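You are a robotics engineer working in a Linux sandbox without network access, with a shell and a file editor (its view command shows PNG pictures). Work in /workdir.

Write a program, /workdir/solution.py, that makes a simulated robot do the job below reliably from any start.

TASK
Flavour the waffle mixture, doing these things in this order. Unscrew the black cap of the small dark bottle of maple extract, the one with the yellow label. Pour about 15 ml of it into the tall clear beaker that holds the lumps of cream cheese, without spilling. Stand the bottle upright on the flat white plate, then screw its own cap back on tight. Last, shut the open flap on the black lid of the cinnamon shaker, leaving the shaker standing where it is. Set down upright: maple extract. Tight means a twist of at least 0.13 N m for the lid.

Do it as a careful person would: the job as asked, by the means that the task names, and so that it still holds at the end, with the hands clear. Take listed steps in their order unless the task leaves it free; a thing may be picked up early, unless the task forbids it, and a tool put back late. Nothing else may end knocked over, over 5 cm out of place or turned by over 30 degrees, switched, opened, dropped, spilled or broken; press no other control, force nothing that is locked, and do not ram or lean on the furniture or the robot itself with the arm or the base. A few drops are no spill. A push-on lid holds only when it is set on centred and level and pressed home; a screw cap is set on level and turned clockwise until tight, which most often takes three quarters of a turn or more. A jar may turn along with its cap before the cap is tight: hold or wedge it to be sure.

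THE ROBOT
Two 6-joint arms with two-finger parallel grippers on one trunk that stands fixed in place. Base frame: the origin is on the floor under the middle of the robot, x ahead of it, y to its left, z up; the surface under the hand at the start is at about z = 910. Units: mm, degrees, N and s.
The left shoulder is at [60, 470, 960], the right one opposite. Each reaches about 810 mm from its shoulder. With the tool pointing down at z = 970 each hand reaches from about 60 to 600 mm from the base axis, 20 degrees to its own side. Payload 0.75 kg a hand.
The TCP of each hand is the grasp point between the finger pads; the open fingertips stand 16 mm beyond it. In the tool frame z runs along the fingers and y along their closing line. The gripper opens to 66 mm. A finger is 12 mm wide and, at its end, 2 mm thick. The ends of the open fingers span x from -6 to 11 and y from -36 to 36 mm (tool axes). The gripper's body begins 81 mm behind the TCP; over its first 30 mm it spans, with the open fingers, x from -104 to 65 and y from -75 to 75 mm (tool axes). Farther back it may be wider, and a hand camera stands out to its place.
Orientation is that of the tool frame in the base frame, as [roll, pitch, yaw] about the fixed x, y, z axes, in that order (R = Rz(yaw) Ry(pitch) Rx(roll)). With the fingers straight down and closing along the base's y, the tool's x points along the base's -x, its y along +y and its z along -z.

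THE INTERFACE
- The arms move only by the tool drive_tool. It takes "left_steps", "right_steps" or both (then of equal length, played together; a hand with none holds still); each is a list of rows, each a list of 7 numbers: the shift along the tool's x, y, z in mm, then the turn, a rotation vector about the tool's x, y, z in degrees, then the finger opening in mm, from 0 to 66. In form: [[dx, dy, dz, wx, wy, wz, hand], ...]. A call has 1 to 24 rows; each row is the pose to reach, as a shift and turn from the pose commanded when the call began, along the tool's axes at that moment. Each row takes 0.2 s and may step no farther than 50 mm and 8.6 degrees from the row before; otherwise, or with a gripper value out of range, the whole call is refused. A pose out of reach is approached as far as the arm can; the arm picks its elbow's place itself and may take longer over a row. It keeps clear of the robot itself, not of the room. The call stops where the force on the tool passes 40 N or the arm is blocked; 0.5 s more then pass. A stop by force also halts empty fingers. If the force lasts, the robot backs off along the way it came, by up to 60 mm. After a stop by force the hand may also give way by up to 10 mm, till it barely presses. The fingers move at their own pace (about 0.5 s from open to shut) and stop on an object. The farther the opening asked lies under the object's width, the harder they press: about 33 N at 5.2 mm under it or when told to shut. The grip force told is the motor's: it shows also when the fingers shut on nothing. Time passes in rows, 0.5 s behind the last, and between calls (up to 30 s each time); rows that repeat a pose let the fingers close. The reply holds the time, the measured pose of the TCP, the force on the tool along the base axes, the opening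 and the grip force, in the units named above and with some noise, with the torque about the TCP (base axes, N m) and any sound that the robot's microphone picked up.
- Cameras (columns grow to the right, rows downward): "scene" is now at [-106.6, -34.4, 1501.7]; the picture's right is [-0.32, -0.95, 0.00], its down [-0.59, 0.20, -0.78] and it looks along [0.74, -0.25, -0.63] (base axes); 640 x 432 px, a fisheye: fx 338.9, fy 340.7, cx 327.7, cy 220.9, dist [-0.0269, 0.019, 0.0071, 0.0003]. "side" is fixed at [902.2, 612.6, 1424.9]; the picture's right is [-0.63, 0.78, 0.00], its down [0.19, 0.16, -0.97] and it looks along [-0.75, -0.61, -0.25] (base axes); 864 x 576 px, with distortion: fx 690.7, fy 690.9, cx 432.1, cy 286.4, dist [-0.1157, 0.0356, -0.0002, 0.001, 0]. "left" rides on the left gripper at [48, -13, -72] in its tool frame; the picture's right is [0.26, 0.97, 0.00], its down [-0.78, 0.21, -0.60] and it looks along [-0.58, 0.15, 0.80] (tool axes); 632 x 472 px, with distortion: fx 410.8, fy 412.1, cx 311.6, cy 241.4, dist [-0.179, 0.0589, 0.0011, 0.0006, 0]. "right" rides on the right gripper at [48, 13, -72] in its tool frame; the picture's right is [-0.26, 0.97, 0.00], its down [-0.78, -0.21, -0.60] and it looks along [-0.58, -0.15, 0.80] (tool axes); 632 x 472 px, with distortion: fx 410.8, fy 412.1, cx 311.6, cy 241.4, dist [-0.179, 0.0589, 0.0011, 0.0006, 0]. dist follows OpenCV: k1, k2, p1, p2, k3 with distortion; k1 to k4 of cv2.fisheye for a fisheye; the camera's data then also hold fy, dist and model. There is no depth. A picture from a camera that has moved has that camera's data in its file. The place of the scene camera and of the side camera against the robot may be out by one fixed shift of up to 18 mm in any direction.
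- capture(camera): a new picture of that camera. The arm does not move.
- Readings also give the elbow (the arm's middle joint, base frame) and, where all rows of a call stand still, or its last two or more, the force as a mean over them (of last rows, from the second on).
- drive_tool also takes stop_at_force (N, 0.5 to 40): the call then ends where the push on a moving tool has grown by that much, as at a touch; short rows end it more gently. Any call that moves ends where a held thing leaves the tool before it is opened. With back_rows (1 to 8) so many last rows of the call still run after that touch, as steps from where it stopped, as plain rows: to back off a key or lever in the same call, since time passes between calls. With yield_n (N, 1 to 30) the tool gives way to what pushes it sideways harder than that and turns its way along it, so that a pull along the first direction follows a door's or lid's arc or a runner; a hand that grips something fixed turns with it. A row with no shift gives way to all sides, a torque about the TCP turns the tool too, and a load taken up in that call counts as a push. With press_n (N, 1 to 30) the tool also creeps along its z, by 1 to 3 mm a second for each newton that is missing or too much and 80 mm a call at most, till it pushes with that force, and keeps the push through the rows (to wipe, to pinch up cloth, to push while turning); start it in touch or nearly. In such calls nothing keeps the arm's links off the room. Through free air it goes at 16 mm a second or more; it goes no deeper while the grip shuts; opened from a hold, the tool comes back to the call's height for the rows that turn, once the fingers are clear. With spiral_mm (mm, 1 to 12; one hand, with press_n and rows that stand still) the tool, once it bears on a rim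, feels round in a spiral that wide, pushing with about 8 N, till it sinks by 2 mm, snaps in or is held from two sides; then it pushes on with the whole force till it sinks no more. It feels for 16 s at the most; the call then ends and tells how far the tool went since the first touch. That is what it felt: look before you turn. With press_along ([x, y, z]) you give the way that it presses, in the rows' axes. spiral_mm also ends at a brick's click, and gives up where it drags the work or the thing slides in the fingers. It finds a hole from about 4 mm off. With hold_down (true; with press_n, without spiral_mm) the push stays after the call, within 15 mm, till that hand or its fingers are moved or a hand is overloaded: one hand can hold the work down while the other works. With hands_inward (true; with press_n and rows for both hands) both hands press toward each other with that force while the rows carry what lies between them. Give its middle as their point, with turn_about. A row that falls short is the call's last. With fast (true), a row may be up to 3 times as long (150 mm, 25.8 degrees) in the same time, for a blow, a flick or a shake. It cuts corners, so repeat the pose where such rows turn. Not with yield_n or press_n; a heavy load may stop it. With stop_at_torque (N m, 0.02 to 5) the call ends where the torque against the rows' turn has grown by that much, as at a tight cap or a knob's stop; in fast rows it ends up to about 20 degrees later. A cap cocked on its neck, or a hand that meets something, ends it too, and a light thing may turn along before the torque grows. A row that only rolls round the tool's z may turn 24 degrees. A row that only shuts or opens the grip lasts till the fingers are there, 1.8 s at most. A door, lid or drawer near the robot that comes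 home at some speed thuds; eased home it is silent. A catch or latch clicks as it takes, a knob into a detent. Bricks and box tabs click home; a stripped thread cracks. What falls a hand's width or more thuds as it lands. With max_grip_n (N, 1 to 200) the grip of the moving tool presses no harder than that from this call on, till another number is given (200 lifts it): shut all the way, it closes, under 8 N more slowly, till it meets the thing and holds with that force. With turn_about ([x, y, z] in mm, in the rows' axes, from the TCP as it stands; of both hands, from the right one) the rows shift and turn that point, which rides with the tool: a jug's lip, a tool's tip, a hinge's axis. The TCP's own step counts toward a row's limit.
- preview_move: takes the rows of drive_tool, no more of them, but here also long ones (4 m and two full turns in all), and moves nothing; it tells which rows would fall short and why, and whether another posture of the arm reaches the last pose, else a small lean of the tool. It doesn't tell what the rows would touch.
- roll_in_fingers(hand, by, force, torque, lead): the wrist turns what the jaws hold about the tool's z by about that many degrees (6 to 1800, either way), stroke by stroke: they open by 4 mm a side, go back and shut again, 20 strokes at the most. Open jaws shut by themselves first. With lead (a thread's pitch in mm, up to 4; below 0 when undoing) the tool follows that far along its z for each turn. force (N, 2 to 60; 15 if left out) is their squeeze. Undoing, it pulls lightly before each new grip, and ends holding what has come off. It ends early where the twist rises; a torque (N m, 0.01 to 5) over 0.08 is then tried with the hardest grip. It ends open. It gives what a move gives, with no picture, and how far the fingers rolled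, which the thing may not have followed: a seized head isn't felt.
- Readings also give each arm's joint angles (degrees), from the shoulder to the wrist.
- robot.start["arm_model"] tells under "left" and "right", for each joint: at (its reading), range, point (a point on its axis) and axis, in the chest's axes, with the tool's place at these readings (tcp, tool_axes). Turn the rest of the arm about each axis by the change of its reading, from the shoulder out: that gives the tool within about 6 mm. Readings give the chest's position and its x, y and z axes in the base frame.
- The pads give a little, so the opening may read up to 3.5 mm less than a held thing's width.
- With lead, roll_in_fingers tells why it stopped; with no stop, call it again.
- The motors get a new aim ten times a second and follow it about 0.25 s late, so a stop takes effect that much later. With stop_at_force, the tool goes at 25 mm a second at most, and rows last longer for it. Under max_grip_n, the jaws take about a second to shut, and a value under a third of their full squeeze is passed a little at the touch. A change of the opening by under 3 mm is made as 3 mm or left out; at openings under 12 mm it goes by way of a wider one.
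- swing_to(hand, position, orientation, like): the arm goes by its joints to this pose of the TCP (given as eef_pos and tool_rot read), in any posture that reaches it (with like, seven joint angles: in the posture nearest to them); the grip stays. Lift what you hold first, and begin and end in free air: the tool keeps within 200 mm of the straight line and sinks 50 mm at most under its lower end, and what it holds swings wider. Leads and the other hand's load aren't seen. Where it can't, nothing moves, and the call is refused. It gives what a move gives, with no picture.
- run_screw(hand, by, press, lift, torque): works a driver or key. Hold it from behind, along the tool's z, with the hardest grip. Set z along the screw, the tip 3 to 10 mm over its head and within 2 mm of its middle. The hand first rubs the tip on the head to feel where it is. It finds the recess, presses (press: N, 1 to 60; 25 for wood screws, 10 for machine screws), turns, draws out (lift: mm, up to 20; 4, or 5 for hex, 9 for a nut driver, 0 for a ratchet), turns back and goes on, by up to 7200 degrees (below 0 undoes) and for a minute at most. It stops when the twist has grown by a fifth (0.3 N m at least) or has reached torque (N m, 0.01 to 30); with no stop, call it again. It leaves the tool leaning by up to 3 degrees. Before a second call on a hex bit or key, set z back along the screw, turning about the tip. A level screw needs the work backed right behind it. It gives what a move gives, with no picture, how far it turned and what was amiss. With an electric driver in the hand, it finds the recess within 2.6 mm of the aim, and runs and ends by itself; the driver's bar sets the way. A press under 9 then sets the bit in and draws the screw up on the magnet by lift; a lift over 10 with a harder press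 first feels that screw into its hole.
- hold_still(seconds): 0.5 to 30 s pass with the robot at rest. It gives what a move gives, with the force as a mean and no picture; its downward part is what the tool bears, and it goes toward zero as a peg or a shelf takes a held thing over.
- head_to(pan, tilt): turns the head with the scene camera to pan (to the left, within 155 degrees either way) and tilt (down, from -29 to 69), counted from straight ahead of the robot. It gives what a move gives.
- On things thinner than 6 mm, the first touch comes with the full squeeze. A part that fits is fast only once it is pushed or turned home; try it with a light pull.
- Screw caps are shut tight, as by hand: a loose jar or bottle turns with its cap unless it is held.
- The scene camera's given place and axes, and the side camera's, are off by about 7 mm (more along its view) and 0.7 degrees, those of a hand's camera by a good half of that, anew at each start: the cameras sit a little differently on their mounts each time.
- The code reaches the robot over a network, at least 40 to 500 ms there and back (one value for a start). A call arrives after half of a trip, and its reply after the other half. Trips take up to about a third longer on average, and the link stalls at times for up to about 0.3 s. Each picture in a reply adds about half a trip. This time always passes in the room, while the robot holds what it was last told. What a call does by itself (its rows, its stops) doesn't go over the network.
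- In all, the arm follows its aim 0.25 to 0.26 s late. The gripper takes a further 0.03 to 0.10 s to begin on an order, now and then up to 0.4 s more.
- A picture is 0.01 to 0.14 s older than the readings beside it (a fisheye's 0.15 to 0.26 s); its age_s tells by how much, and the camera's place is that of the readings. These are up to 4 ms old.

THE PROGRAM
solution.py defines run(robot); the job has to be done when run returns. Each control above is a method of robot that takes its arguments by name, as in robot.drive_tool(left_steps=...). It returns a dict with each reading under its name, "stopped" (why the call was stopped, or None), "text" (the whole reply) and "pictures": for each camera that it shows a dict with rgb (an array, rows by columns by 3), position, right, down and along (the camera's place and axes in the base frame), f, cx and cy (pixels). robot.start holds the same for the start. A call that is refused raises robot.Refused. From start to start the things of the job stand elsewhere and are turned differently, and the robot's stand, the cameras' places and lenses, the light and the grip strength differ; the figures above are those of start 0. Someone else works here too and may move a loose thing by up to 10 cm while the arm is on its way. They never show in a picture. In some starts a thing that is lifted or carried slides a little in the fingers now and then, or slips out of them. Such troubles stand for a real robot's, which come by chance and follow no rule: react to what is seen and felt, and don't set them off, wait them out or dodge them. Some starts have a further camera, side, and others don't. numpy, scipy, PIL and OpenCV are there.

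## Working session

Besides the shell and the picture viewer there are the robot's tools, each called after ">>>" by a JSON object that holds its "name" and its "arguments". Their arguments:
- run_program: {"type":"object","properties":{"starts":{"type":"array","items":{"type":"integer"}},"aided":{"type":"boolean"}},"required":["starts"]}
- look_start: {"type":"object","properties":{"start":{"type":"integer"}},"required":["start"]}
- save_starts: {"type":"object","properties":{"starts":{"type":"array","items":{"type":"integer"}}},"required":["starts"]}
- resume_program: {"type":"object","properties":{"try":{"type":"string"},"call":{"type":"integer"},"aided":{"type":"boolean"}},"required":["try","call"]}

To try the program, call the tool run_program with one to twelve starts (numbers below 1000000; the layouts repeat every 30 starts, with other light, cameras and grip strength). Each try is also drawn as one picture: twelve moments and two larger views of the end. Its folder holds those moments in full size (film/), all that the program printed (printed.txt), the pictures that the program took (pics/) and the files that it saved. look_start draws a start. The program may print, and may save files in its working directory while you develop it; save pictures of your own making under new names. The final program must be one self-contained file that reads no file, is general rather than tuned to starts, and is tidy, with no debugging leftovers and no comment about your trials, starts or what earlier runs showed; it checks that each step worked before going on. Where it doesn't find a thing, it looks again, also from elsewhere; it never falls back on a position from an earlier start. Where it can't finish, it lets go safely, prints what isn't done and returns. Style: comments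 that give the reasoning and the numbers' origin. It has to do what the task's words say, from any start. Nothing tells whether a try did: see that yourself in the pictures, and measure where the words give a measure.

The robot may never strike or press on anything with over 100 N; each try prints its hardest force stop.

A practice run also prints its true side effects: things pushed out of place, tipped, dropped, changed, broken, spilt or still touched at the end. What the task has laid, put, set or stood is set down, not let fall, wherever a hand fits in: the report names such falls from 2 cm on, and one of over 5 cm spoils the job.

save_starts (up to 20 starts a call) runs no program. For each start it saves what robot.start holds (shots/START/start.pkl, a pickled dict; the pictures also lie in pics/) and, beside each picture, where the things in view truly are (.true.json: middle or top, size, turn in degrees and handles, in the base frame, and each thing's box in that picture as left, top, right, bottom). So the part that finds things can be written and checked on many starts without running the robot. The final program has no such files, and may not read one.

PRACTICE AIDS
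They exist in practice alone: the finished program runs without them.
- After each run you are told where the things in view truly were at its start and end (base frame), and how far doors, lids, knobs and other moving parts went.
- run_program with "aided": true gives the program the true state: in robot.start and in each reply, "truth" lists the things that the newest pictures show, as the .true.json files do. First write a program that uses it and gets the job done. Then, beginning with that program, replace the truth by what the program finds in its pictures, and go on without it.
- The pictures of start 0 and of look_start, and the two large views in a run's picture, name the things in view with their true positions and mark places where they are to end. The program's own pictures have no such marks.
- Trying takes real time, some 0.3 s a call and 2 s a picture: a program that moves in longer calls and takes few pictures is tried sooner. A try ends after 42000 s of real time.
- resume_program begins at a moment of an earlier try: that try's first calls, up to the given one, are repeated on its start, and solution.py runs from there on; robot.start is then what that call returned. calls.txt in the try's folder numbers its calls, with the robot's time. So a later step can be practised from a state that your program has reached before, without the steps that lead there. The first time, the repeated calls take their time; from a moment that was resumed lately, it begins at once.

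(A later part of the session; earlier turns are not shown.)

View /workdir/runs/033_start5/film.png

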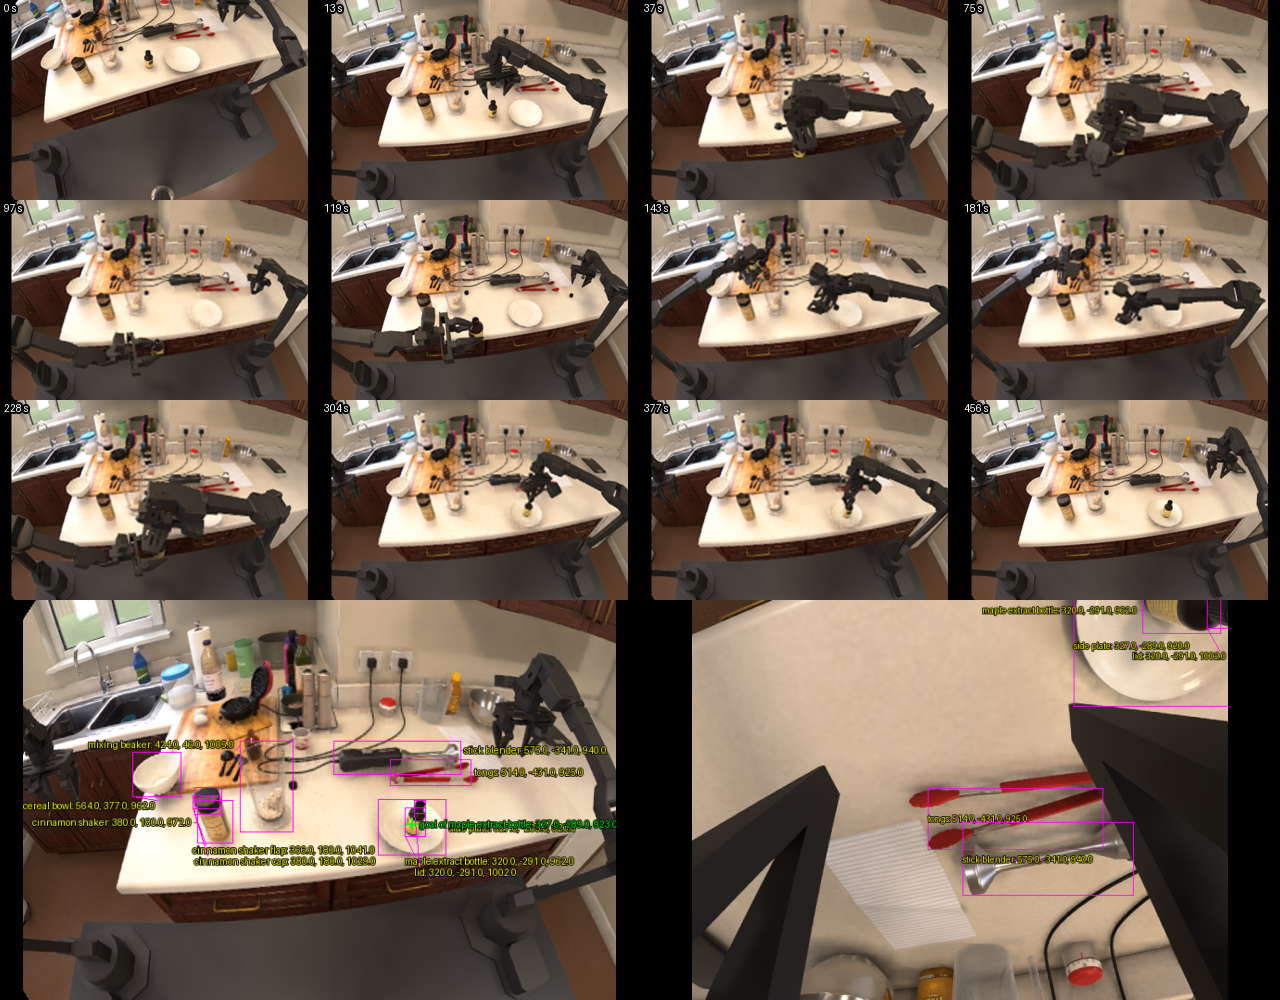

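```bash
cd /workdir; wc -l src/*.py dev/*.py; cat src/a_head.py src/b_vision.py
```

```text
    76 src/a_head.py
   347 src/b_vision.py
   332 src/c_arm.py
   326 src/d_job.py
   105 src/e_pour.py
   190 src/f_cap.py
    48 src/g_flap.py
    38 src/h_run.py
    12 dev/build.py
     6 dev/calls.py
    16 dev/common.py
    19 dev/e1.py
    25 dev/e10.py
    21 dev/e11.py
    19 dev/e12.py
    12 dev/e13.py
    19 dev/e2.py
    28 dev/e3.py
    20 dev/e4.py
    10 dev/e5.py
     9 dev/e6.py
    15 dev/e7.py
    10 dev/e8.py
    25 dev/e9.py
    29 dev/fake.py
   108 dev/fit0.py
    90 dev/hooks.py
    29 dev/kin0.py
    68 dev/lib0.py
     7 dev/link0.py
    15 dev/mont.py
     9 dev/ov.py
     8 dev/t1.py
     8 dev/t10.py
    10 dev/t11.py
    11 dev/t12.py
    47 dev/t13.py
    23 dev/t14.py
    26 dev/t15.py
     9 dev/t16.py
     6 dev/t17.py
     4 dev/t18.py
     7 dev/t19.py
    10 dev/t2.py
     7 dev/t20.py
    17 dev/t21.py
     9 dev/t22.py
     8 dev/t23.py
    15 dev/t24.py
     5 dev/t25.py
    11 dev/t26.py
    13 dev/t3.py
    40 dev/t4.py
    15 dev/t5.py
     8 dev/t6.py
    12 dev/t7.py
    15 dev/t8.py
    13 dev/t9.py
    53 dev/tools.py
    19 dev/x1.py
    21 dev/x2.py
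    27 dev/x3.py
    31 dev/x4.py
  2591 total
"""Flavour the waffle mixture with maple extract.

The right hand lifts the bottle by its cap, the left hand holds its body while the cap is
unscrewed and then pours, watched by the right hand's camera. The right hand takes the open
bottle back by its neck, stands it on the plate and screws the cap on. The left hand shuts the
shaker's flap.

Units are mm, degrees and newtons; places are in the robot's base frame.
"""
import contextlib
import itertools
import math

import cv2
import numpy as np
from scipy.spatial.transform import Rotation

UP = np.array([0.0, 0.0, 1.0])
COUNTER = 910.0  # height of the work top, as given


class Trouble(Exception):
    """A step has failed in a way that trying again has not mended."""


class Slipped(Trouble):
    """What a hand held has left its fingers."""


# ---------------------------------------------------------------------------------- geometry

def norm(v):
    return float(np.linalg.norm(v))


def unit(v):
    v = np.asarray(v, float)
    return v / (np.linalg.norm(v, axis=-1, keepdims=True) + 1e-12)


def flat(v):
    return np.array([v[0], v[1], 0.0])


def at_height(p, z):
    return np.array([p[0], p[1], z], float)


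def heading(azimuth):
    return np.array([math.cos(math.radians(azimuth)), math.sin(math.radians(azimuth)), 0.0])


def bearing(v):
    return math.degrees(math.atan2(v[1], v[0]))


def matrix(rotation_vector):
    return Rotation.from_rotvec(rotation_vector, degrees=True).as_matrix()


def vector(rotation_matrix):
    return Rotation.from_matrix(rotation_matrix).as_rotvec(degrees=True)


def between(a, b):
    """The shortest rotation that takes direction a to direction b."""
    return Rotation.align_vectors([b], [a])[0].as_matrix()


def aim(azimuth, pitch, roll=0.0):
    """Tool axes with the fingers toward azimuth, pitch under the horizon; at roll 0 they close
    level and the camera is underneath."""
    z = heading(azimuth) * math.cos(math.radians(pitch)) - UP * math.sin(math.radians(pitch))
    y = heading(azimuth + 90)
    return np.column_stack([np.cross(y, z), y, z]) @ matrix(UP * roll)


# ------------------------------------------------------------------------------------ vision
# Every thing of the job is a body of revolution. It is found by laying its outline over the
# picture and asking each piece of the outline for the kind of edge that belongs there.

DARK, YELLOW, TAN, GREY, GLASSY, WHITE = range(6)  # what lies on the inner side of an edge


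class Shape:
    """profile: (radius, height, edge kind of the stretch that begins there), from the foot up.
    rings: (radius, height, kind, side, arc), level circles whose inner side is above (-1), below
    (1) or toward the axis (0), seen within arc degrees of their nearest point.
    filling: rates what lies inside the outline, from 0 to 1."""

    def __init__(self, profile, rings=(), step=2.5, filling=None):
        self.profile = np.array([p[:2] for p in profile], float).reshape(-1, 2)
        self.kinds = [p[2] for p in profile]
        self.rings, self.step, self.filling = rings, step, filling
        self.middle = max([p[1] for p in list(profile) + list(rings)]) / 2
        self.known = {}

    def outline(self, out, up):
        """Points, outward directions and kinds of the edges seen from (out, 0, up)."""
        key = (round(math.degrees(math.atan2(up - self.middle, out))),
               round(20 * math.log(math.hypot(out, up - self.middle))))
            self.known[key] = self.trace(np.array([max(out, 1.0), 0.0, up]))

    def trace(self, eye):
        parts = []

        def add(radius, height, angle, tangent, outward, kind):
            """tangent and outward are given as (radial, around, up)."""
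            radius, height, angle = np.broadcast_arrays(radius, height, angle)
            c, s = np.cos(angle), np.sin(angle)
            turned = [np.column_stack([v[0] * c - v[1] * s, v[0] * s + v[1] * c, v[2] + 0 * c])
                      for v in (tangent, outward)]
            parts.append((np.column_stack([radius * c, radius * s, height]), *turned,
                          np.full(len(c), kind)))

        def around(radius):
            return np.linspace(-np.pi, np.pi, 2 * int(np.pi * radius / self.step), endpoint=False)

        runs = np.diff(self.profile, axis=0)
        normals = unit(runs[:, ::-1] * [1, -1])
        for i, (run, normal) in enumerate(zip(runs, normals)):
            radius, height = self.profile[i]
            if self.kinds[i] is None:
                continue
            # A cone's limb lies where its normal is square to the line of sight.
            grazing = normal[0] * radius + normal[1] * (height - eye[2])
            if abs(grazing) < abs(normal[0] * eye[0]):
                count = max(1, int(norm(run) / self.step))
                along = (np.arange(count) + 0.5) / count
                for side in (-1, 1):
                    add(radius + along * run[0], height + along * run[1],
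                        side * math.acos(grazing / (normal[0] * eye[0])),
                        (run[0], 0, run[1]), (normal[0], 0, normal[1]), self.kinds[i])
            # A convex corner shows where only one of its two faces looks at the eye.
            if i and runs[i - 1, 0] * run[1] > runs[i - 1, 1] * run[0]:
                angle = around(radius)
                before, after = (n[0] * (eye[0] * np.cos(angle) - radius) + n[1] * (eye[2] - height)
                                 for n in (normals[i - 1], normal))
                mean = normals[i - 1] + normal
                add(radius, height, angle[before * after < 0], (0, 1, 0), (mean[0], 0, mean[1]),
                    self.kinds[i])
        limbs = sum(len(part[0]) for part in parts)
        for radius, height, kind, side, arc in self.rings:
            angle = around(radius)
            add(radius, height, angle[np.abs(angle) <= math.radians(arc)], (0, 1, 0),
                (1 - abs(side), 0, side), kind)

        points, tangents, outward, kinds = map(np.concatenate, zip(*parts))
        sight = unit(eye - points)
        across = unit(np.cross(tangents, sight))
        across *= np.sign((across * outward).sum(1))[:, None]
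        painted = np.arange(len(points)) >= limbs
        seen = np.ones(len(points), bool)
        if len(self.profile):  # drop edges that have the body itself before or behind them
            ray = points[:, None] + sight[:, None] * np.arange(-90, 90, 1.5)[:, None]
            heights = self.profile[:, 1] + 1e-6 * np.arange(len(self.profile))
            wall = np.interp(ray[..., 2], heights, self.profile[:, 0], left=0, right=0)
            inside = np.hypot(ray[..., 0], ray[..., 1]) < wall - 0.4
            seen = ~inside[:, 61:].any(1) & (painted | ~inside.any(1))
        return points[seen], across[seen], kinds[seen]


def ring(radius, height, angles):
    return np.array([heading(a) * radius + UP * height for a in angles])


def middle_of(values):
    """The median along the last axis, with unseen values counted as low."""
    return np.median(np.nan_to_num(values, nan=-9), -1)


def ramp(value, bad, good):
    return np.clip((value - bad) / (good - bad), 0.1, 1)


def holds_cheese(view, place):
    """Pale, slightly warm lumps fill the lowest 40 mm of the beaker, over its cold grey foot.
    The wooden board is far warmer than either."""
    lumps = place(np.vstack([ring(12, 28, range(0, 360, 60)), ring(18, 22, (-50, 0, 50))]))
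    foot = place(ring(41, 4, range(-60, 61, 20)))
    warmth = np.nan_to_num(view.at(view.warmth, lumps))
    warmer = middle_of(warmth) + middle_of(-view.at(view.warmth, foot))
    beside = np.nan_to_num(view.at(view.warmth, place(ring(60, 0, range(-105, 106, 15)))))
    return (ramp(warmer, 0, 0.04) * ramp(np.sort(warmth)[..., -3], 0.2, 0.14)
            * ramp((beside < 0.08).mean(-1), 0.4, 0.9)
            * ramp(middle_of(view.at(view.light, lumps)), 0.25, 0.45))


def is_plate(view, place):
    """The plate is pale all over, and its near rim casts a shadow, which a paper does not."""
    face = place(np.vstack([ring(35, 8, range(0, 360, 45)), ring(70, 15, range(0, 360, 20))]))
    pale = (view.at(view.light, face) > 0.7) & (view.at(view.warmth, face) < 0.08)
    rim, under = (view.at(view.light, place(ring(radius, 19, range(-50, 51, 10)))) for radius in (76, 91))
    return ramp(pale.mean(-1), 0, 0.7) * ramp(middle_of(1 - under / (rim + 0.01)), 0, 0.12)


# Sizes are measured from pictures of the things themselves.
BOTTLE_RADIUS, BOTTLE_HEIGHT, CAPPED_HEIGHT, CAP_HEIGHT = 20.0, 91.0, 94.0, 18.0
GLASS = [(0, 0, DARK), (17.6, 0, DARK), (20.1, 2.5, DARK), (20.1, 6.3, YELLOW), (20.1, 55.2, DARK),
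         (18.7, 61.6, DARK), (15.1, 65.6, DARK), (11.9, 69.5, DARK), (8.5, 74, DARK)]
LABEL = [(20.1, 6.3, YELLOW, -1, 65), (20.1, 55.2, YELLOW, 1, 65)]
CAPPED = Shape(GLASS + [(8.5, 76.3, DARK), (11.3, 76.3, DARK), (11.3, 93, DARK), (10.3, 94, DARK),
                        (0, 94, None)], LABEL)
UNCAPPED = Shape(GLASS + [(8.5, 91, DARK), (0, 91, None)], LABEL)
LABELLED = Shape([(20.1, 6.3, YELLOW), (20.1, 55.2, None)], LABEL)  # shows among black fingers too
CAP = Shape([(0, 0, DARK), (11.3, 0, DARK), (11.3, 16.8, DARK), (10.3, 17.8, DARK), (0, 17.8, None)],
            step=1.5)
CAP_TOP = Shape([], [(10.8, CAP_HEIGHT, DARK, 0, 180)], 1.5)  # darker than the cap's wall and the fingers
BEAKER_RADIUS, BEAKER_HEIGHT = 58.0, 190.0  # with the spout
BEAKER = Shape([(36.4, 26, GLASSY), (44, 118, None)], [(51.2, 1, GREY, 0, 110)], 4, holds_cheese)
PLATE_RADIUS, PLATE_HEIGHT, PLATE_FLOOR = 85.0, 20.0, 7.0
PLATE = Shape([], [(83.5, 19, WHITE, 0, 180)], 6, is_plate)
PLATE_RIM = Shape([], PLATE.rings, 4)
SHAKER_RADIUS, SHAKER_HEIGHT, FLAP_LENGTH = 31.0, 131.0, 33.0
SHAKER = Shape([(0, 0, TAN), (30.5, 2, TAN), (30.5, 98, None), (31, 106, DARK), (31, 130, DARK),
                (0, 130, None)], [(31, 106, DARK, -1, 65)], step=4)
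LID = Shape([(0, -24, DARK), (31, -24, DARK), (31, 0, DARK), (0, 0, None)])  # from its top down
# A finger's outline, as seen from its hand's camera: the far edge, the tip and the outer near
# edge. Each is two ends in tool axes, with y counted outward from the pad, and its outer side.
FINGER = [((-1.5, 0.2, 14), (-14.9, 3.8, -24), (-1, 0, 0)), ((1, 0, 16), (7, 0, 16), (0, 0, 1)),
          ((9.5, 3.1, 14), (16.2, 17.2, -19), (0, 1, 0))]


class Found:
    def __init__(self, foot, axis, score):
        self.foot, self.axis, self.score = foot, axis, score

    def point(self, height):
        return self.foot + self.axis * height


class View:
    """One picture with its camera, and a map for each kind of edge."""

    def __init__(self, picture):
        self.camera = picture
        self.eye = np.array(picture["position"], float)
        self.axes = np.array([picture[k] for k in ("right", "down", "along")], float)
        self.focal = float(picture["f"])
        # Colours count relative to the brightest third of the picture, which is the pale
        # counter or wall: that takes out the exposure and the colour cast.
        rgb = cv2.GaussianBlur(np.asarray(picture["rgb"], np.float32), (0, 0), 0.7)
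        sparse = rgb[::4, ::4].reshape(-1, 3)
        pale = sparse[sparse.min(1) >= np.percentile(sparse.min(1), 70)]
        self.rgb = rgb / np.maximum(np.median(pale, axis=0), 20)
        r, g, b = cv2.split(self.rgb)
        self.light, self.warmth = self.rgb.mean(2), (r - b) / (r + b + 0.3)
        # Faint edges are sought among pale things alone, or any cord would outshine them.
        faint = np.where(self.light > 0.3, np.log(self.light + 0.05), np.nan).astype(np.float32)
        # Each map is scaled so that a plain edge of its kind is a step of about 1.
        self.maps = {DARK: -2.5 * np.sqrt(np.minimum(self.rgb.max(2), 1) + 0.03),
                     YELLOW: 12 * np.maximum((g - b) / (g + b + 0.15)
                                             - 1.2 * np.maximum(r - g, 0) / (r + g + 0.15), 0),
                     TAN: 7 * self.warmth, GREY: -8 * faint, GLASSY: -12 * faint, WHITE: 10 * faint}

    def project(self, points):
        x, y, z = np.moveaxis((points - self.eye) @ self.axes.T, -1, 0)
        k = self.camera["dist"]
        if self.camera["model"] == "fisheye":
            radius = np.hypot(x, y) + 1e-9
            angle = np.arctan2(radius, z)
            s = angle * angle
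            scale = angle * (1 + s * (k[0] + s * (k[1] + s * (k[2] + s * k[3])))) / radius
            u, v = x * scale, y * scale
        else:
            x, y = x / np.maximum(z, 1e-3), y / np.maximum(z, 1e-3)
            s = np.minimum(x * x + y * y, 2.5)
            scale = 1 + s * (k[0] + s * (k[1] + s * k[4]))
            u = x * scale + 2 * k[2] * x * y + k[3] * (s + 2 * x * x)
            v = y * scale + k[2] * (s + 2 * y * y) + 2 * k[3] * x * y
        return np.stack([self.focal * u + self.camera["cx"],
                         self.camera["fy"] * v + self.camera["cy"]], -1)

    def finger_offset(self, tcp, axes, gap):
        """How far, in tool axes, the hand's own fingers seem to be from their place; and a score."""
        points, across = [], []
        for side, line in itertools.product((-1, 1), FINGER):
            start, end, outward = np.array(line) * [1, side, 1] @ axes.T
            points.append(tcp + side * gap / 2 * axes[:, 1] + np.linspace(start, end, 16))
            normal = unit(np.cross(end - start, self.eye - points[-1]))
            across.append(normal * np.sign(normal @ outward)[:, None])
        points = np.concatenate(points)
        across = self.lay(points, np.concatenate(across))[1]
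        offset = np.zeros(3)
        for step, count, cap in ((1.5, 10, 1), (0.4, 5, 1), (0.12, 5, 9)):
            grid = offset + step * np.array(list(itertools.product(range(-count, count + 1), repeat=3)))
            strength = np.nan_to_num(self.edges(self.project(points + (grid @ axes.T)[:, None]), across[None],
                                                np.full(len(points), DARK), 3 * step + 1))
            best = np.argmax(np.clip(strength, -0.5, cap).mean(1))
            offset = grid[best]
        return offset, float((strength[best] > 0.3).mean())

    def hide_fingers(self, tcp, axes, gap):
        """Blank the hand's own fingers: two wedges that widen from the tips backward."""
        height, width = self.rgb.shape[:2]
        c = self.camera
        pixels = np.stack(np.meshgrid(np.arange(1.5, width, 4), np.arange(1.5, height, 4)), -1)
        lens = np.array([[c["f"], 0, c["cx"]], [0, c["fy"], c["cy"]], [0, 0, 1]], float)
        plane = cv2.undistortPoints(pixels.reshape(-1, 1, 2), lens, np.array(c["dist"], float))[:, 0]
        rays = unit(np.column_stack([plane, np.ones(len(plane))])) @ self.axes @ axes
        x, y, z = ((self.eye - tcp) @ axes + rays[:, None] * np.arange(20, 125, 2)[:, None]).T
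        back, out = 17 - z, np.abs(y) - gap / 2
        hit = ((back > 0) & (out > 0.1 * back - 1) & (out < 3 + 0.43 * back)
               & (x > -1 - 0.35 * back) & (x < 9 + 0.21 * back)).any(0)
        hit = cv2.dilate(hit.reshape(pixels.shape[:2]).astype(np.uint8), np.ones((3, 3)))
        hidden = cv2.resize(hit, (width, height), interpolation=cv2.INTER_NEAREST) > 0
        for image in (self.light, self.warmth, self.maps[DARK]):
            image[hidden] = np.nan

    @staticmethod
    def sample(image, pixels):
        """Values at an array of pixel places; NaN where nothing is seen."""
        places = np.clip(pixels, -9, 9999).astype(np.float32).reshape(-1, pixels.shape[-2], 2)
        values = cv2.remap(image, places, None, cv2.INTER_LINEAR, borderValue=(math.nan,) * 4)
        return values.reshape(pixels.shape[:-1] + image.shape[2:])

    def at(self, image, points):
        return self.sample(image, self.project(points))

    def edges(self, pixels, across, kinds, width):
        """How well an edge of each point's kind lies at pixels[..., point, :]."""
        strength = np.zeros(pixels.shape[:-1], np.float32)
        for kind in np.unique(kinds):
            here = pixels[..., kinds == kind, :]
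            step = across[..., kinds == kind, :] * width
            strength[..., kinds == kind] = (self.sample(self.maps[kind], here - step)
                                            - self.sample(self.maps[kind], here + step))
        return strength

    def lay(self, points, outward):
        pixels = self.project(points)
        return pixels, unit(self.project(points + 0.1 * outward) - pixels)

    def rate(self, shape, place, strength, kinds):
        """One score in 0..1: every kind of edge has to be there, and enough of it in sight."""
        score = 1.0
        for kind in np.unique(kinds):
            part = np.clip(strength[..., kinds == kind], -0.5, 1)
            seen = np.maximum(np.isfinite(part).sum(-1), 0.5 * part.shape[-1])
            score = score * np.maximum(np.nansum(part, -1) / seen, 0.01)
        return score ** (1 / len(np.unique(kinds))) * (shape.filling(self, place) if shape.filling else 1)

    def frame(self, foot, axis):
        """Axes at a thing's foot: toward the eye, sideways, along its axis."""
        toward = unit(self.eye - foot - ((self.eye - foot) @ axis) * axis)
        return np.array([toward, np.cross(axis, toward), axis])

    def search(self, shape, centre, axis, reach, rise, allowed, count):
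        """The best few places within reach of centre across the axis, and rise along it."""
        frame = self.frame(centre, axis)
        out, _, up = frame @ (self.eye - centre)
        pixel = math.hypot(out, up - shape.middle) / self.focal  # mm that one pixel spans
        step = max(2 * pixel, reach / 85, 1.5)
        feet, scores = [], []
        for distance in np.arange(max(out - reach, step), out + reach, step):
            angle = np.arange(-np.pi, np.pi, step / distance)
            toward = np.outer(np.cos(angle), frame[0]) + np.outer(np.sin(angle), frame[1])
            level = self.eye - up * axis - distance * toward
            keep = (np.linalg.norm(level - centre, axis=1) <= reach) & allowed(level)
            if not keep.any():
                continue
            toward, level = toward[keep], level[keep]
            frames = np.stack([toward, np.cross(axis, toward), axis + 0 * toward], 1)
            for lift in np.linspace(-rise, rise, 2 * int(rise / max(step, 4)) + 1) if rise > step else [0]:
                points, outward, kinds = shape.outline(distance, up - lift)
                feet.append(level + lift * axis)

                def place(local):
                    return local @ frames + feet[-1][:, None]

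                pixels, across = self.lay(place(points[::2]), outward[::2] @ frames)
                strength = self.edges(pixels, across, kinds[::2], max(1.6, 0.8 * step / pixel))
                scores.append(self.rate(shape, place, strength, kinds[::2]))
        if not feet:
            return []
        feet, scores, best = np.concatenate(feet), np.concatenate(scores), []
        for _ in range(count):
            best.append(feet[np.argmax(scores)])
            scores[np.linalg.norm(feet - best[-1], axis=1) < 3 * step + 2] = 0
        return best

    def fit(self, shape, foot, axis, lean, rise):
        """Move the outline onto the nearest edges. lean (degrees) and rise (mm) tell how far the
        axis and the height may plausibly be off."""
        foot0, axis0 = foot, axis
        pixel = norm(self.eye - foot - axis * shape.middle) / self.focal
        widest, width = min(10.0, 2 + 3 / pixel), 1.4 + 0.3 / pixel
        for span in (*np.geomspace(widest, 2.5, 5), 2.5, 0):
            frame = self.frame(foot, axis)
            local, outward, kinds = shape.outline(*(frame @ (self.eye - foot))[::2])
            points = foot + local @ frame
            pixels, across = self.lay(points, outward @ frame)
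            if not span:
                strength = self.edges(pixels, across, kinds, width)
                return Found(foot, axis, float(self.rate(shape, lambda p: foot + p @ frame, strength, kinds)))
            offsets = np.arange(-span, span + 0.01, 0.25)
            strength = np.nan_to_num(self.edges(pixels + offsets[:, None, None] * across, across[None],
                                                kinds, 0.8 * width))
            peak = np.argmax(strength * np.exp(-0.5 * (offsets[:, None] / span) ** 2), 0)
            weight = np.clip(strength[peak, np.arange(len(peak))], 0, 1)
            # Five small motions: three shifts and two leans about the middle.
            arm = local - [0, 0, shape.middle]
            motions = [*frame, *(np.outer(arm[:, 2], frame[i]) - np.outer(arm[:, i], axis) for i in (0, 1))]
            slopes = np.array([((self.project(points + 0.001 * m) - pixels) * across).sum(1) / 0.001
                               for m in motions]).T
            stiffness = (2 / np.array([40, 40, rise, math.radians(lean), math.radians(lean)])) ** 2
            home = np.r_[frame @ (foot0 - foot), frame[:2] @ (axis0 - axis)]
            change = np.zeros(5)
            for scale in np.geomspace(span, 0.7, 6):
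                w = weight / (1 + ((offsets[peak] - slopes @ change) / scale) ** 2)
                change = np.linalg.solve(slopes.T @ (slopes * w[:, None]) + np.diag(stiffness),
                                         slopes.T @ (w * offsets[peak]) + stiffness * home)
            middle = foot + axis * shape.middle + change[:3] @ frame
            axis = unit(axis + change[3:] @ frame[:2])
            foot = middle - axis * shape.middle

    def find(self, shape, centre, reach, axis=UP, lean=3.0, rise=12.0, allowed=lambda feet: True):
        starts = self.search(shape, np.asarray(centre, float), axis, reach, rise, allowed, 4)
        fits = [self.fit(shape, foot, axis, lean, max(rise, 1.0)) for foot in starts]
        return max(fits, key=lambda f: f.score, default=Found(centre, axis, 0.0))
```

```bash
cd /workdir; cat src/c_arm.py
```

```text
# -------------------------------------------------------------------------------------- arms

JOINTS = [0, 1, 3, 4, 5, 6]  # of the seven readings, the third is a joint that these arms lack
OPEN = 66.0
# Spheres (x, y, z, radius) in tool axes round the given gripper body, its camera and the wrist.
HAND = [(0, -52, -101, 25), (0, 52, -101, 25), (0, 0, -105, 30), (-42, 0, -108, 30),
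        (-76, 0, -108, 32), (50, 0, -92, 30), (0, 0, -145, 45), (0, 0, -195, 45)]


class Link:
    """The robot, with its newest readings kept at hand."""

    def __init__(self, robot):
        self.robot, self.last, self.heard = robot, robot.start, set()

    def call(self, name, **arguments):
        reply = getattr(self.robot, name)(**arguments)
        if "clock" in reply:
            self.last = reply
        for line in reply["text"].splitlines():
            if line.startswith("heard"):
                self.heard.update(sound for sound in ("click", "thud") if sound in line)
        return reply

    def look(self, camera):
        return View(self.call("capture", camera=camera)["pictures"][camera])


class Arm:
    """One arm. It is commanded in its joints, through rows that follow the joints' path, so that
    the wrist's roll and the elbow never take a surprising way round."""

    def __init__(self, link, side):
        self.link, self.side = link, side
        model = link.robot.start["arm_model"][side]
        chest = np.array(link.last["chest position"], float)
        chest_axes = np.array(link.last["chest axes"], float)
        self.zero = np.array(model["at"], float)[JOINTS]
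        self.limits = np.array(model["range"], float)[JOINTS]
        self.pivots = chest + np.array(model["point"], float)[JOINTS] @ chest_axes
        self.hinges = unit(np.array(model["axis"], float)[JOINTS] @ chest_axes)
        self.tool = (chest + np.array(model["tcp"], float) @ chest_axes,
                     Rotation.from_matrix((np.array(model["tool_axes"], float) @ chest_axes).T).as_matrix())
        self.shoulder = self.pivots[1]
        self.askew = np.zeros(6)  # how far each joint truly stands beyond its reading
        self.order = self.joints  # the joint angles last commanded
        # By how much the order has to lead each joint as its angle falls (row 0) or grows
        # (row 1). Only the shoulder, lifting the arm, sticks by much; the rest is learnt.
        self.lead = np.array([[-0.2, -1.5, -0.3, 0, -0.2, 0], [0.2, 0, 0, 0, 0, 0]])
        self.opening = OPEN  # as last commanded
        camera = View(link.robot.start["pictures"][side])
        self.eye, self.eye_axes = (camera.eye - self.tcp) @ self.axes, camera.axes @ self.axes
        self.eye_trust = 0.5
        self.load = []  # spheres like HAND, round what the fingers hold

    def read(self, name):
        return self.link.last[f"{self.side}_{name}"]

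    @property
    def joints(self):
        """The joint readings, sharpened by the tool's reading, which is the steadier."""
        axes = Rotation.from_euler("xyz", self.read("tool_rot"), degrees=True).as_matrix()
        rough = np.array(self.read("joint angles"))[JOINTS]
        return self.solve(np.array(self.read("eef_pos")), axes, rough, 4, 10)[0] + self.askew

    @property
    def tcp(self):
        return self.forward(self.joints)[0]

    @property
    def axes(self):
        return self.forward(self.joints)[1]

    @property
    def gap(self):
        return self.read("finger_gap")

    def azimuth(self, point):
        return bearing(point - self.shoulder)

    def look(self):
        """The camera is up to 10 mm off its given place. The open fingers, which it has in view,
        tell by how much, as soon as they stand out against something pale."""
        view, tcp, axes = self.link.look(self.side), self.tcp, self.axes
        view.eye, view.axes = tcp + axes @ self.eye, self.eye_axes @ axes.T
        if self.gap > OPEN - 2 and self.eye_trust < 0.93:
            offset, score = view.finger_offset(tcp, axes, self.gap)
            if score > self.eye_trust:
                self.eye, self.eye_trust = self.eye - offset, score
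                view.eye = tcp + axes @ self.eye
        view.hide_fingers(tcp, axes, self.gap)
        return view

    def in_hand(self, thing):
        return Found((thing.foot - self.tcp) @ self.axes, thing.axis @ self.axes, thing.score)

    def in_room(self, thing):
        return Found(self.tcp + self.axes @ thing.foot, self.axes @ thing.axis, thing.score)

    def plumb(self, standing):
        """What stands on the counter is upright, so its seeming lean is the wrist's unread one.
        Takes that into account from now on, and gives the thing's place anew."""
        seen, hinges = self.in_hand(standing), self.forward(self.joints)[3]
        change = np.zeros(6)
        change[3:5] = np.linalg.lstsq(hinges[3:5, :2].T, vector(between(standing.axis, UP))[:2], rcond=0.3)[0]
        self.askew, self.order = self.askew + change, self.order + change
        return self.in_room(seen)

    def forward(self, joints):
        """The tool's place and axes, and each joint's pivot and hinge, for one posture or many."""
        steps = matrix((self.hinges * (joints - self.zero)[..., None]).reshape(-1, 3))
        steps = np.moveaxis(steps.reshape(joints.shape + (3, 3)), -3, 0)
        turn, shift, pivots, hinges = np.eye(3), 0.0, [], []
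        for pivot, hinge, step in zip(self.pivots, self.hinges, steps):
            shift = shift + turn @ pivot
            turn = turn @ step
            pivots.append(shift + 0 * turn[..., 0])
            hinges.append(turn @ hinge)
            shift = shift - turn @ pivot
        return turn @ self.tool[0] + shift, turn @ self.tool[1], np.stack(pivots, -2), np.stack(hinges, -2)

    def solve(self, tcp, axes, joints, rounds=40, damping=4, lever=200, free=1):
        """Damped least squares from the given joints, of which only the free ones move.
        A radian of the tool's turn counts as lever mm; 200 is the hand's length."""
        for _ in range(rounds):
            place, turn, pivots, hinges = self.forward(joints)
            error = np.r_[tcp - place, lever * np.radians(vector(axes @ turn.T))]
            if norm(error) < 0.02:
                break
            slopes = np.vstack([np.cross(hinges, place - pivots).T, lever * hinges.T]) * free
            step = np.degrees(slopes.T @ np.linalg.solve(slopes @ slopes.T + damping ** 2 * np.eye(6), error))
            joints = joints + step / max(1, np.abs(step).max() / 20)
        return joints, norm(error)

    def posture(self, tcp, axes, near=None):
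        """Elbow-up joint angles for a pose, with the wrist nearest to near's; None if out of reach."""
        near = self.order if near is None else near
        wrist = tcp - 200 * axes[:, 2]
        turn = self.zero[0] + self.hinges[0, 2] * self.azimuth(wrist)
        joints, error = self.solve(tcp, axes, np.array([turn, 0, 95, 0, near[4], near[5]]))
        if abs(joints[5]) > 174:
            joints[5] -= math.copysign(360, joints[5])
        # The elbow is straight at 11 degrees; near that the arm cannot correct its sag.
        usable = (np.all((joints > self.limits[:, 0] + 1) & (joints < self.limits[:, 1] - 1))
                  and joints[2] > 24 and abs(joints[3]) < 80)
        return joints if error < 0.5 and usable else None

    def needed(self, tcp, axes, near=None):
        joints = self.posture(tcp, axes, near)
        if joints is None:
            raise Trouble(f"the {self.side} hand cannot reach {np.round(tcp).tolist()}")
        return joints

    def clearance(self, joints, obstacles):
        """Least distance of forearm, hand and load from upright cylinders (x, y, radius, top)."""
        tcp, axes, pivots, _ = self.forward(np.atleast_2d(joints))
        fingers = [(2, side * (self.gap / 2 + 0.8 * radius - 4), z, radius) for side in (-1, 1)
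                   for z, radius in ((8, 10), (-14, 14), (-40, 18), (-66, 22))]
        local = np.array(fingers + HAND + self.load, float)
        forearm = [pivots[:, [4]] + share * (pivots[:, [2]] - pivots[:, [4]]) for share in (0.2, 0.4, 0.6)]
        centres = np.concatenate([tcp[:, None] + local[:, :3] @ axes.transpose(0, 2, 1), *forearm], 1)
        obstacles = np.array(obstacles, float)
        aside = np.linalg.norm(centres[..., None, :2] - obstacles[:, :2], axis=-1) - obstacles[:, 2]
        above = centres[..., None, 2] - obstacles[:, 3]
        distance = np.where((aside > 0) & (above > 0), np.hypot(aside, above), np.maximum(aside, above))
        return (distance.min(-1) - np.r_[local[:, 3], 45, 45, 45]).min(-1)

    def drive(self, *waypoints, speed=150.0, turn=40.0, rest=0, **options):
        """Command a path through joint waypoints; speed in mm/s, turn in degrees/s."""
        path = [self.order]
        for goal in waypoints:
            places, turns = self.forward(np.linspace(path[-1], goal, 9))[:2]
            seconds = 8 * max(np.linalg.norm(np.diff(places, axis=0), axis=1).max() / speed,
                              np.linalg.norm(vector(turns[:-1].transpose(0, 2, 1) @ turns[1:]), axis=1).max() / turn)
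            path += list(np.linspace(path[-1], goal, max(1, math.ceil(seconds / 0.2)) + 1)[1:])
        path = np.array(path[1:] + [path[-1]] * rest)
        for first in range(0, len(path), 24):
            tcp, axes = self.forward(self.order - self.askew)[:2]
            places, turns = self.forward(path[first:first + 24] - self.askew)[:2]
            rows = np.column_stack([(places - tcp) @ axes, vector(axes.T @ turns), np.full(len(places), self.opening)])
            reply = self.link.call("drive_tool", **{f"{self.side}_steps": rows.tolist()}, **options)
            self.order = path[first:first + 24][-1]
            if self.fell_short(reply):
                return False
        return True

    def fell_short(self, reply):
        if not reply["stopped"] and "out of reach" not in reply["text"]:
            return False
        self.order = self.joints
        if "left the tool" in reply["text"]:
            raise Slipped(f"the {self.side} hand has lost what it held")
        return True

    def move(self, *waypoints, **how):
        """Drive through free air, with the order leading each joint by what its friction needs."""
        now = self.joints
        change = waypoints[-1] - (now, *waypoints)[-2]
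        way, moving = ((change > 0).astype(int), np.arange(6)), np.abs(change) > 0.02
        lead = np.where(moving, self.lead[way], self.order - now)
        if not self.drive(*(joints + lead for joints in waypoints), **how):
            raise Trouble(f"the {self.side} arm was stopped on its way")
        self.lead[way] += moving * np.clip(self.order - self.joints - self.lead[way], -0.6, 0.6)

    def swing(self, joints):
        """For moves that straighten the wrist on the way, where rows would stall."""
        tcp, axes = self.forward(joints - self.askew)[:2]
        reply = self.link.call("swing_to", hand=self.side, position=tcp.tolist(),
                               orientation=Rotation.from_matrix(axes).as_euler("xyz", degrees=True).tolist(),
                               like=np.insert(joints - self.askew, 2, 0).tolist())
        self.order = np.array(joints)
        if self.fell_short(reply):
            raise Trouble(f"the {self.side} arm was stopped on its way")

    def go(self, tcp, axes, within=4.0, **how):
        """Along a straight line to a pose nearby, and on to within so many mm of it."""
        start, joints, goal = self.tcp, self.joints, self.needed(tcp, axes)
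        shares = np.linspace(0, 1, 2 + int(norm(tcp - start) / 60))[1:]
        on_way = joints + shares[:, None] * (goal - joints)
        self.move(*(self.solve(start + share * (tcp - start), self.forward(guess)[1], guess)[0]
                    for share, guess in zip(shares, on_way)), **how)
        self.trim(tcp, axes, within)

    def trim(self, tcp, axes, within):
        """The shoulder sticks too much for small steps, so these are left to the other joints and
        the last millimetres to the wrist, at the cost of a slight lean."""
        for _ in range(5):
            miss = tcp - self.tcp
            if norm(miss[:2]) < within and abs(miss[2]) < max(within, 2):
                break
            if norm(miss) > 5:
                self.move(self.solve(tcp, axes, self.joints)[0])
            else:
                arm = norm(miss[:2]) > 2.5 or abs(miss[2]) > max(within, 2)
                self.move(self.solve(tcp, axes, self.joints, 3, lever=40, free=[arm, 0, arm, 1, 1, 1])[0])

    def travel(self, goal, obstacles, speed=150.0):
        """To a posture, 35 mm clear of everything where the two ends leave that much: the places
        of things and the hand's own are each good to about 15 mm."""
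        start = self.joints

        def judge(vias):
            points = np.array([start, *vias, goal])
            path = np.concatenate([np.linspace(a, b, 16) for a, b in zip(points, points[1:])])
            clear = self.clearance(path, obstacles)
            strides = np.linalg.norm(np.diff(self.forward(path)[0], axis=0), axis=1)
            lawful = np.all((vias > self.limits[:, 0] + 1) & (vias < self.limits[:, 1] - 1) & (vias[:, [2]] > 24))
            return strides @ (1 + np.maximum(35 - clear[1:], 0) ** 2 / 20) if lawful else np.inf, clear

        vias = np.linspace(start, goal, 4)[1:3]
        cost, clear = judge(vias)
        enough = min(35, clear[0], clear[-1])
        direct = clear.min() > enough - 1
        random = np.random.default_rng(0)
        for spread in [] if direct else np.geomspace(25, 2, 300):
            # The wrist undoes what shoulder and elbow add to the pitch, so a load stays upright.
            a, b, c = random.normal(0, spread, (3, 2)) * (random.random(2) < 0.7)
            other = vias + np.column_stack([a, b, c, 0 * a, -b - c, 0 * a])
            if (verdict := judge(other))[0] < cost:
                vias, (cost, clear) = other, verdict
        if clear.min() < min(15, enough - 5):
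            raise Trouble(f"the {self.side} hand finds no clear way")
        route = [goal] if direct else [*vias, goal]
        if all(start[4] * joints[4] > 0 for joints in route):
            self.move(*route, speed=speed)
        else:
            for joints in route:
                self.swing(joints)

    def shift(self, offset, roll=0.0, **how):
        """Change the order as it stands, with no regard to friction: for moves in contact."""
        tcp, axes = self.forward(self.order)[:2]
        return self.drive(self.solve(tcp + offset, axes, self.order)[0] + self.rolled(roll), **how)

    def rolled(self, angle):
        """The change of the joints that rolls the tool about its z."""
        return np.r_[np.zeros(5), angle * np.sign(self.hinges[5] @ self.tool[1][:, 2])]

    def roll_to(self, joint_angle):
        self.drive(np.r_[self.order[:5], joint_angle], turn=110)

    def shoulder_step(self):
        """The change of the shoulder alone that lowers the hand by 1 mm. It moves on a slight arc,
        but without the sideways scatter of the other joints' friction."""
        return np.array([0, math.degrees(1 / norm(flat(self.tcp - self.shoulder))), 0, 0, 0, 0])

    def sink_to(self, height):
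        for _ in range(8):
            if self.tcp[2] < height + 1.5:
                break
            self.drive(self.order + min(self.tcp[2] - height, 6) * self.shoulder_step())

    def lower(self, most, by_shoulder=False):
        """Go on downward till something bears the hand, which then falls behind its order.
        5 mm behind are about 6 N, and more than a free joint's scatter."""
        tcp, axes = self.forward(self.order)[:2]
        step = self.shoulder_step() if by_shoulder else self.solve(tcp - UP, axes, self.order)[0] - self.order
        height, ordered, sunk = self.tcp[2], 0, 0
        for count in range(int(most / 3) + 8):
            stuck = sunk < 1 and count < 5  # up to 15 mm of order go into breaking the shoulder free
            self.drive(self.order + 3 * step)
            sunk = height - self.tcp[2]
            ordered = sunk if stuck else ordered + 3
            if ordered - sunk > 5:
                self.drive(self.order - (ordered - sunk - 2) * step)
                return True
            if sunk > most:
                break
        return False

    def bear_down(self, force, roll=0.0):
        """One step toward pushing straight down with this force. Ordering a lower place would also
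        push sideways, so each joint is wound up by its own share: about 4 N m to the degree."""
        tcp, _, pivots, hinges = self.forward(self.joints)
        levers = np.cross(hinges, tcp - pivots) @ -UP / 1000
        missing = np.clip(force - self.read("force")[2], -12, 12)
        return self.drive(self.order + missing * levers / 4.5 + self.rolled(roll))

    def set_fingers(self, opening):
        self.opening = opening
        self.drive(self.order, rest=2)
        if opening:
            self.load = []

    def holds(self, width):
        """The pads give, so the reading is up to 3.5 mm short; the rest is for a slanted grip."""
        return width - 6 < self.gap < width + 2

    def check_hold(self, width):
        if not self.holds(width):
            raise Slipped(f"the {self.side} hand has lost what it held")
```

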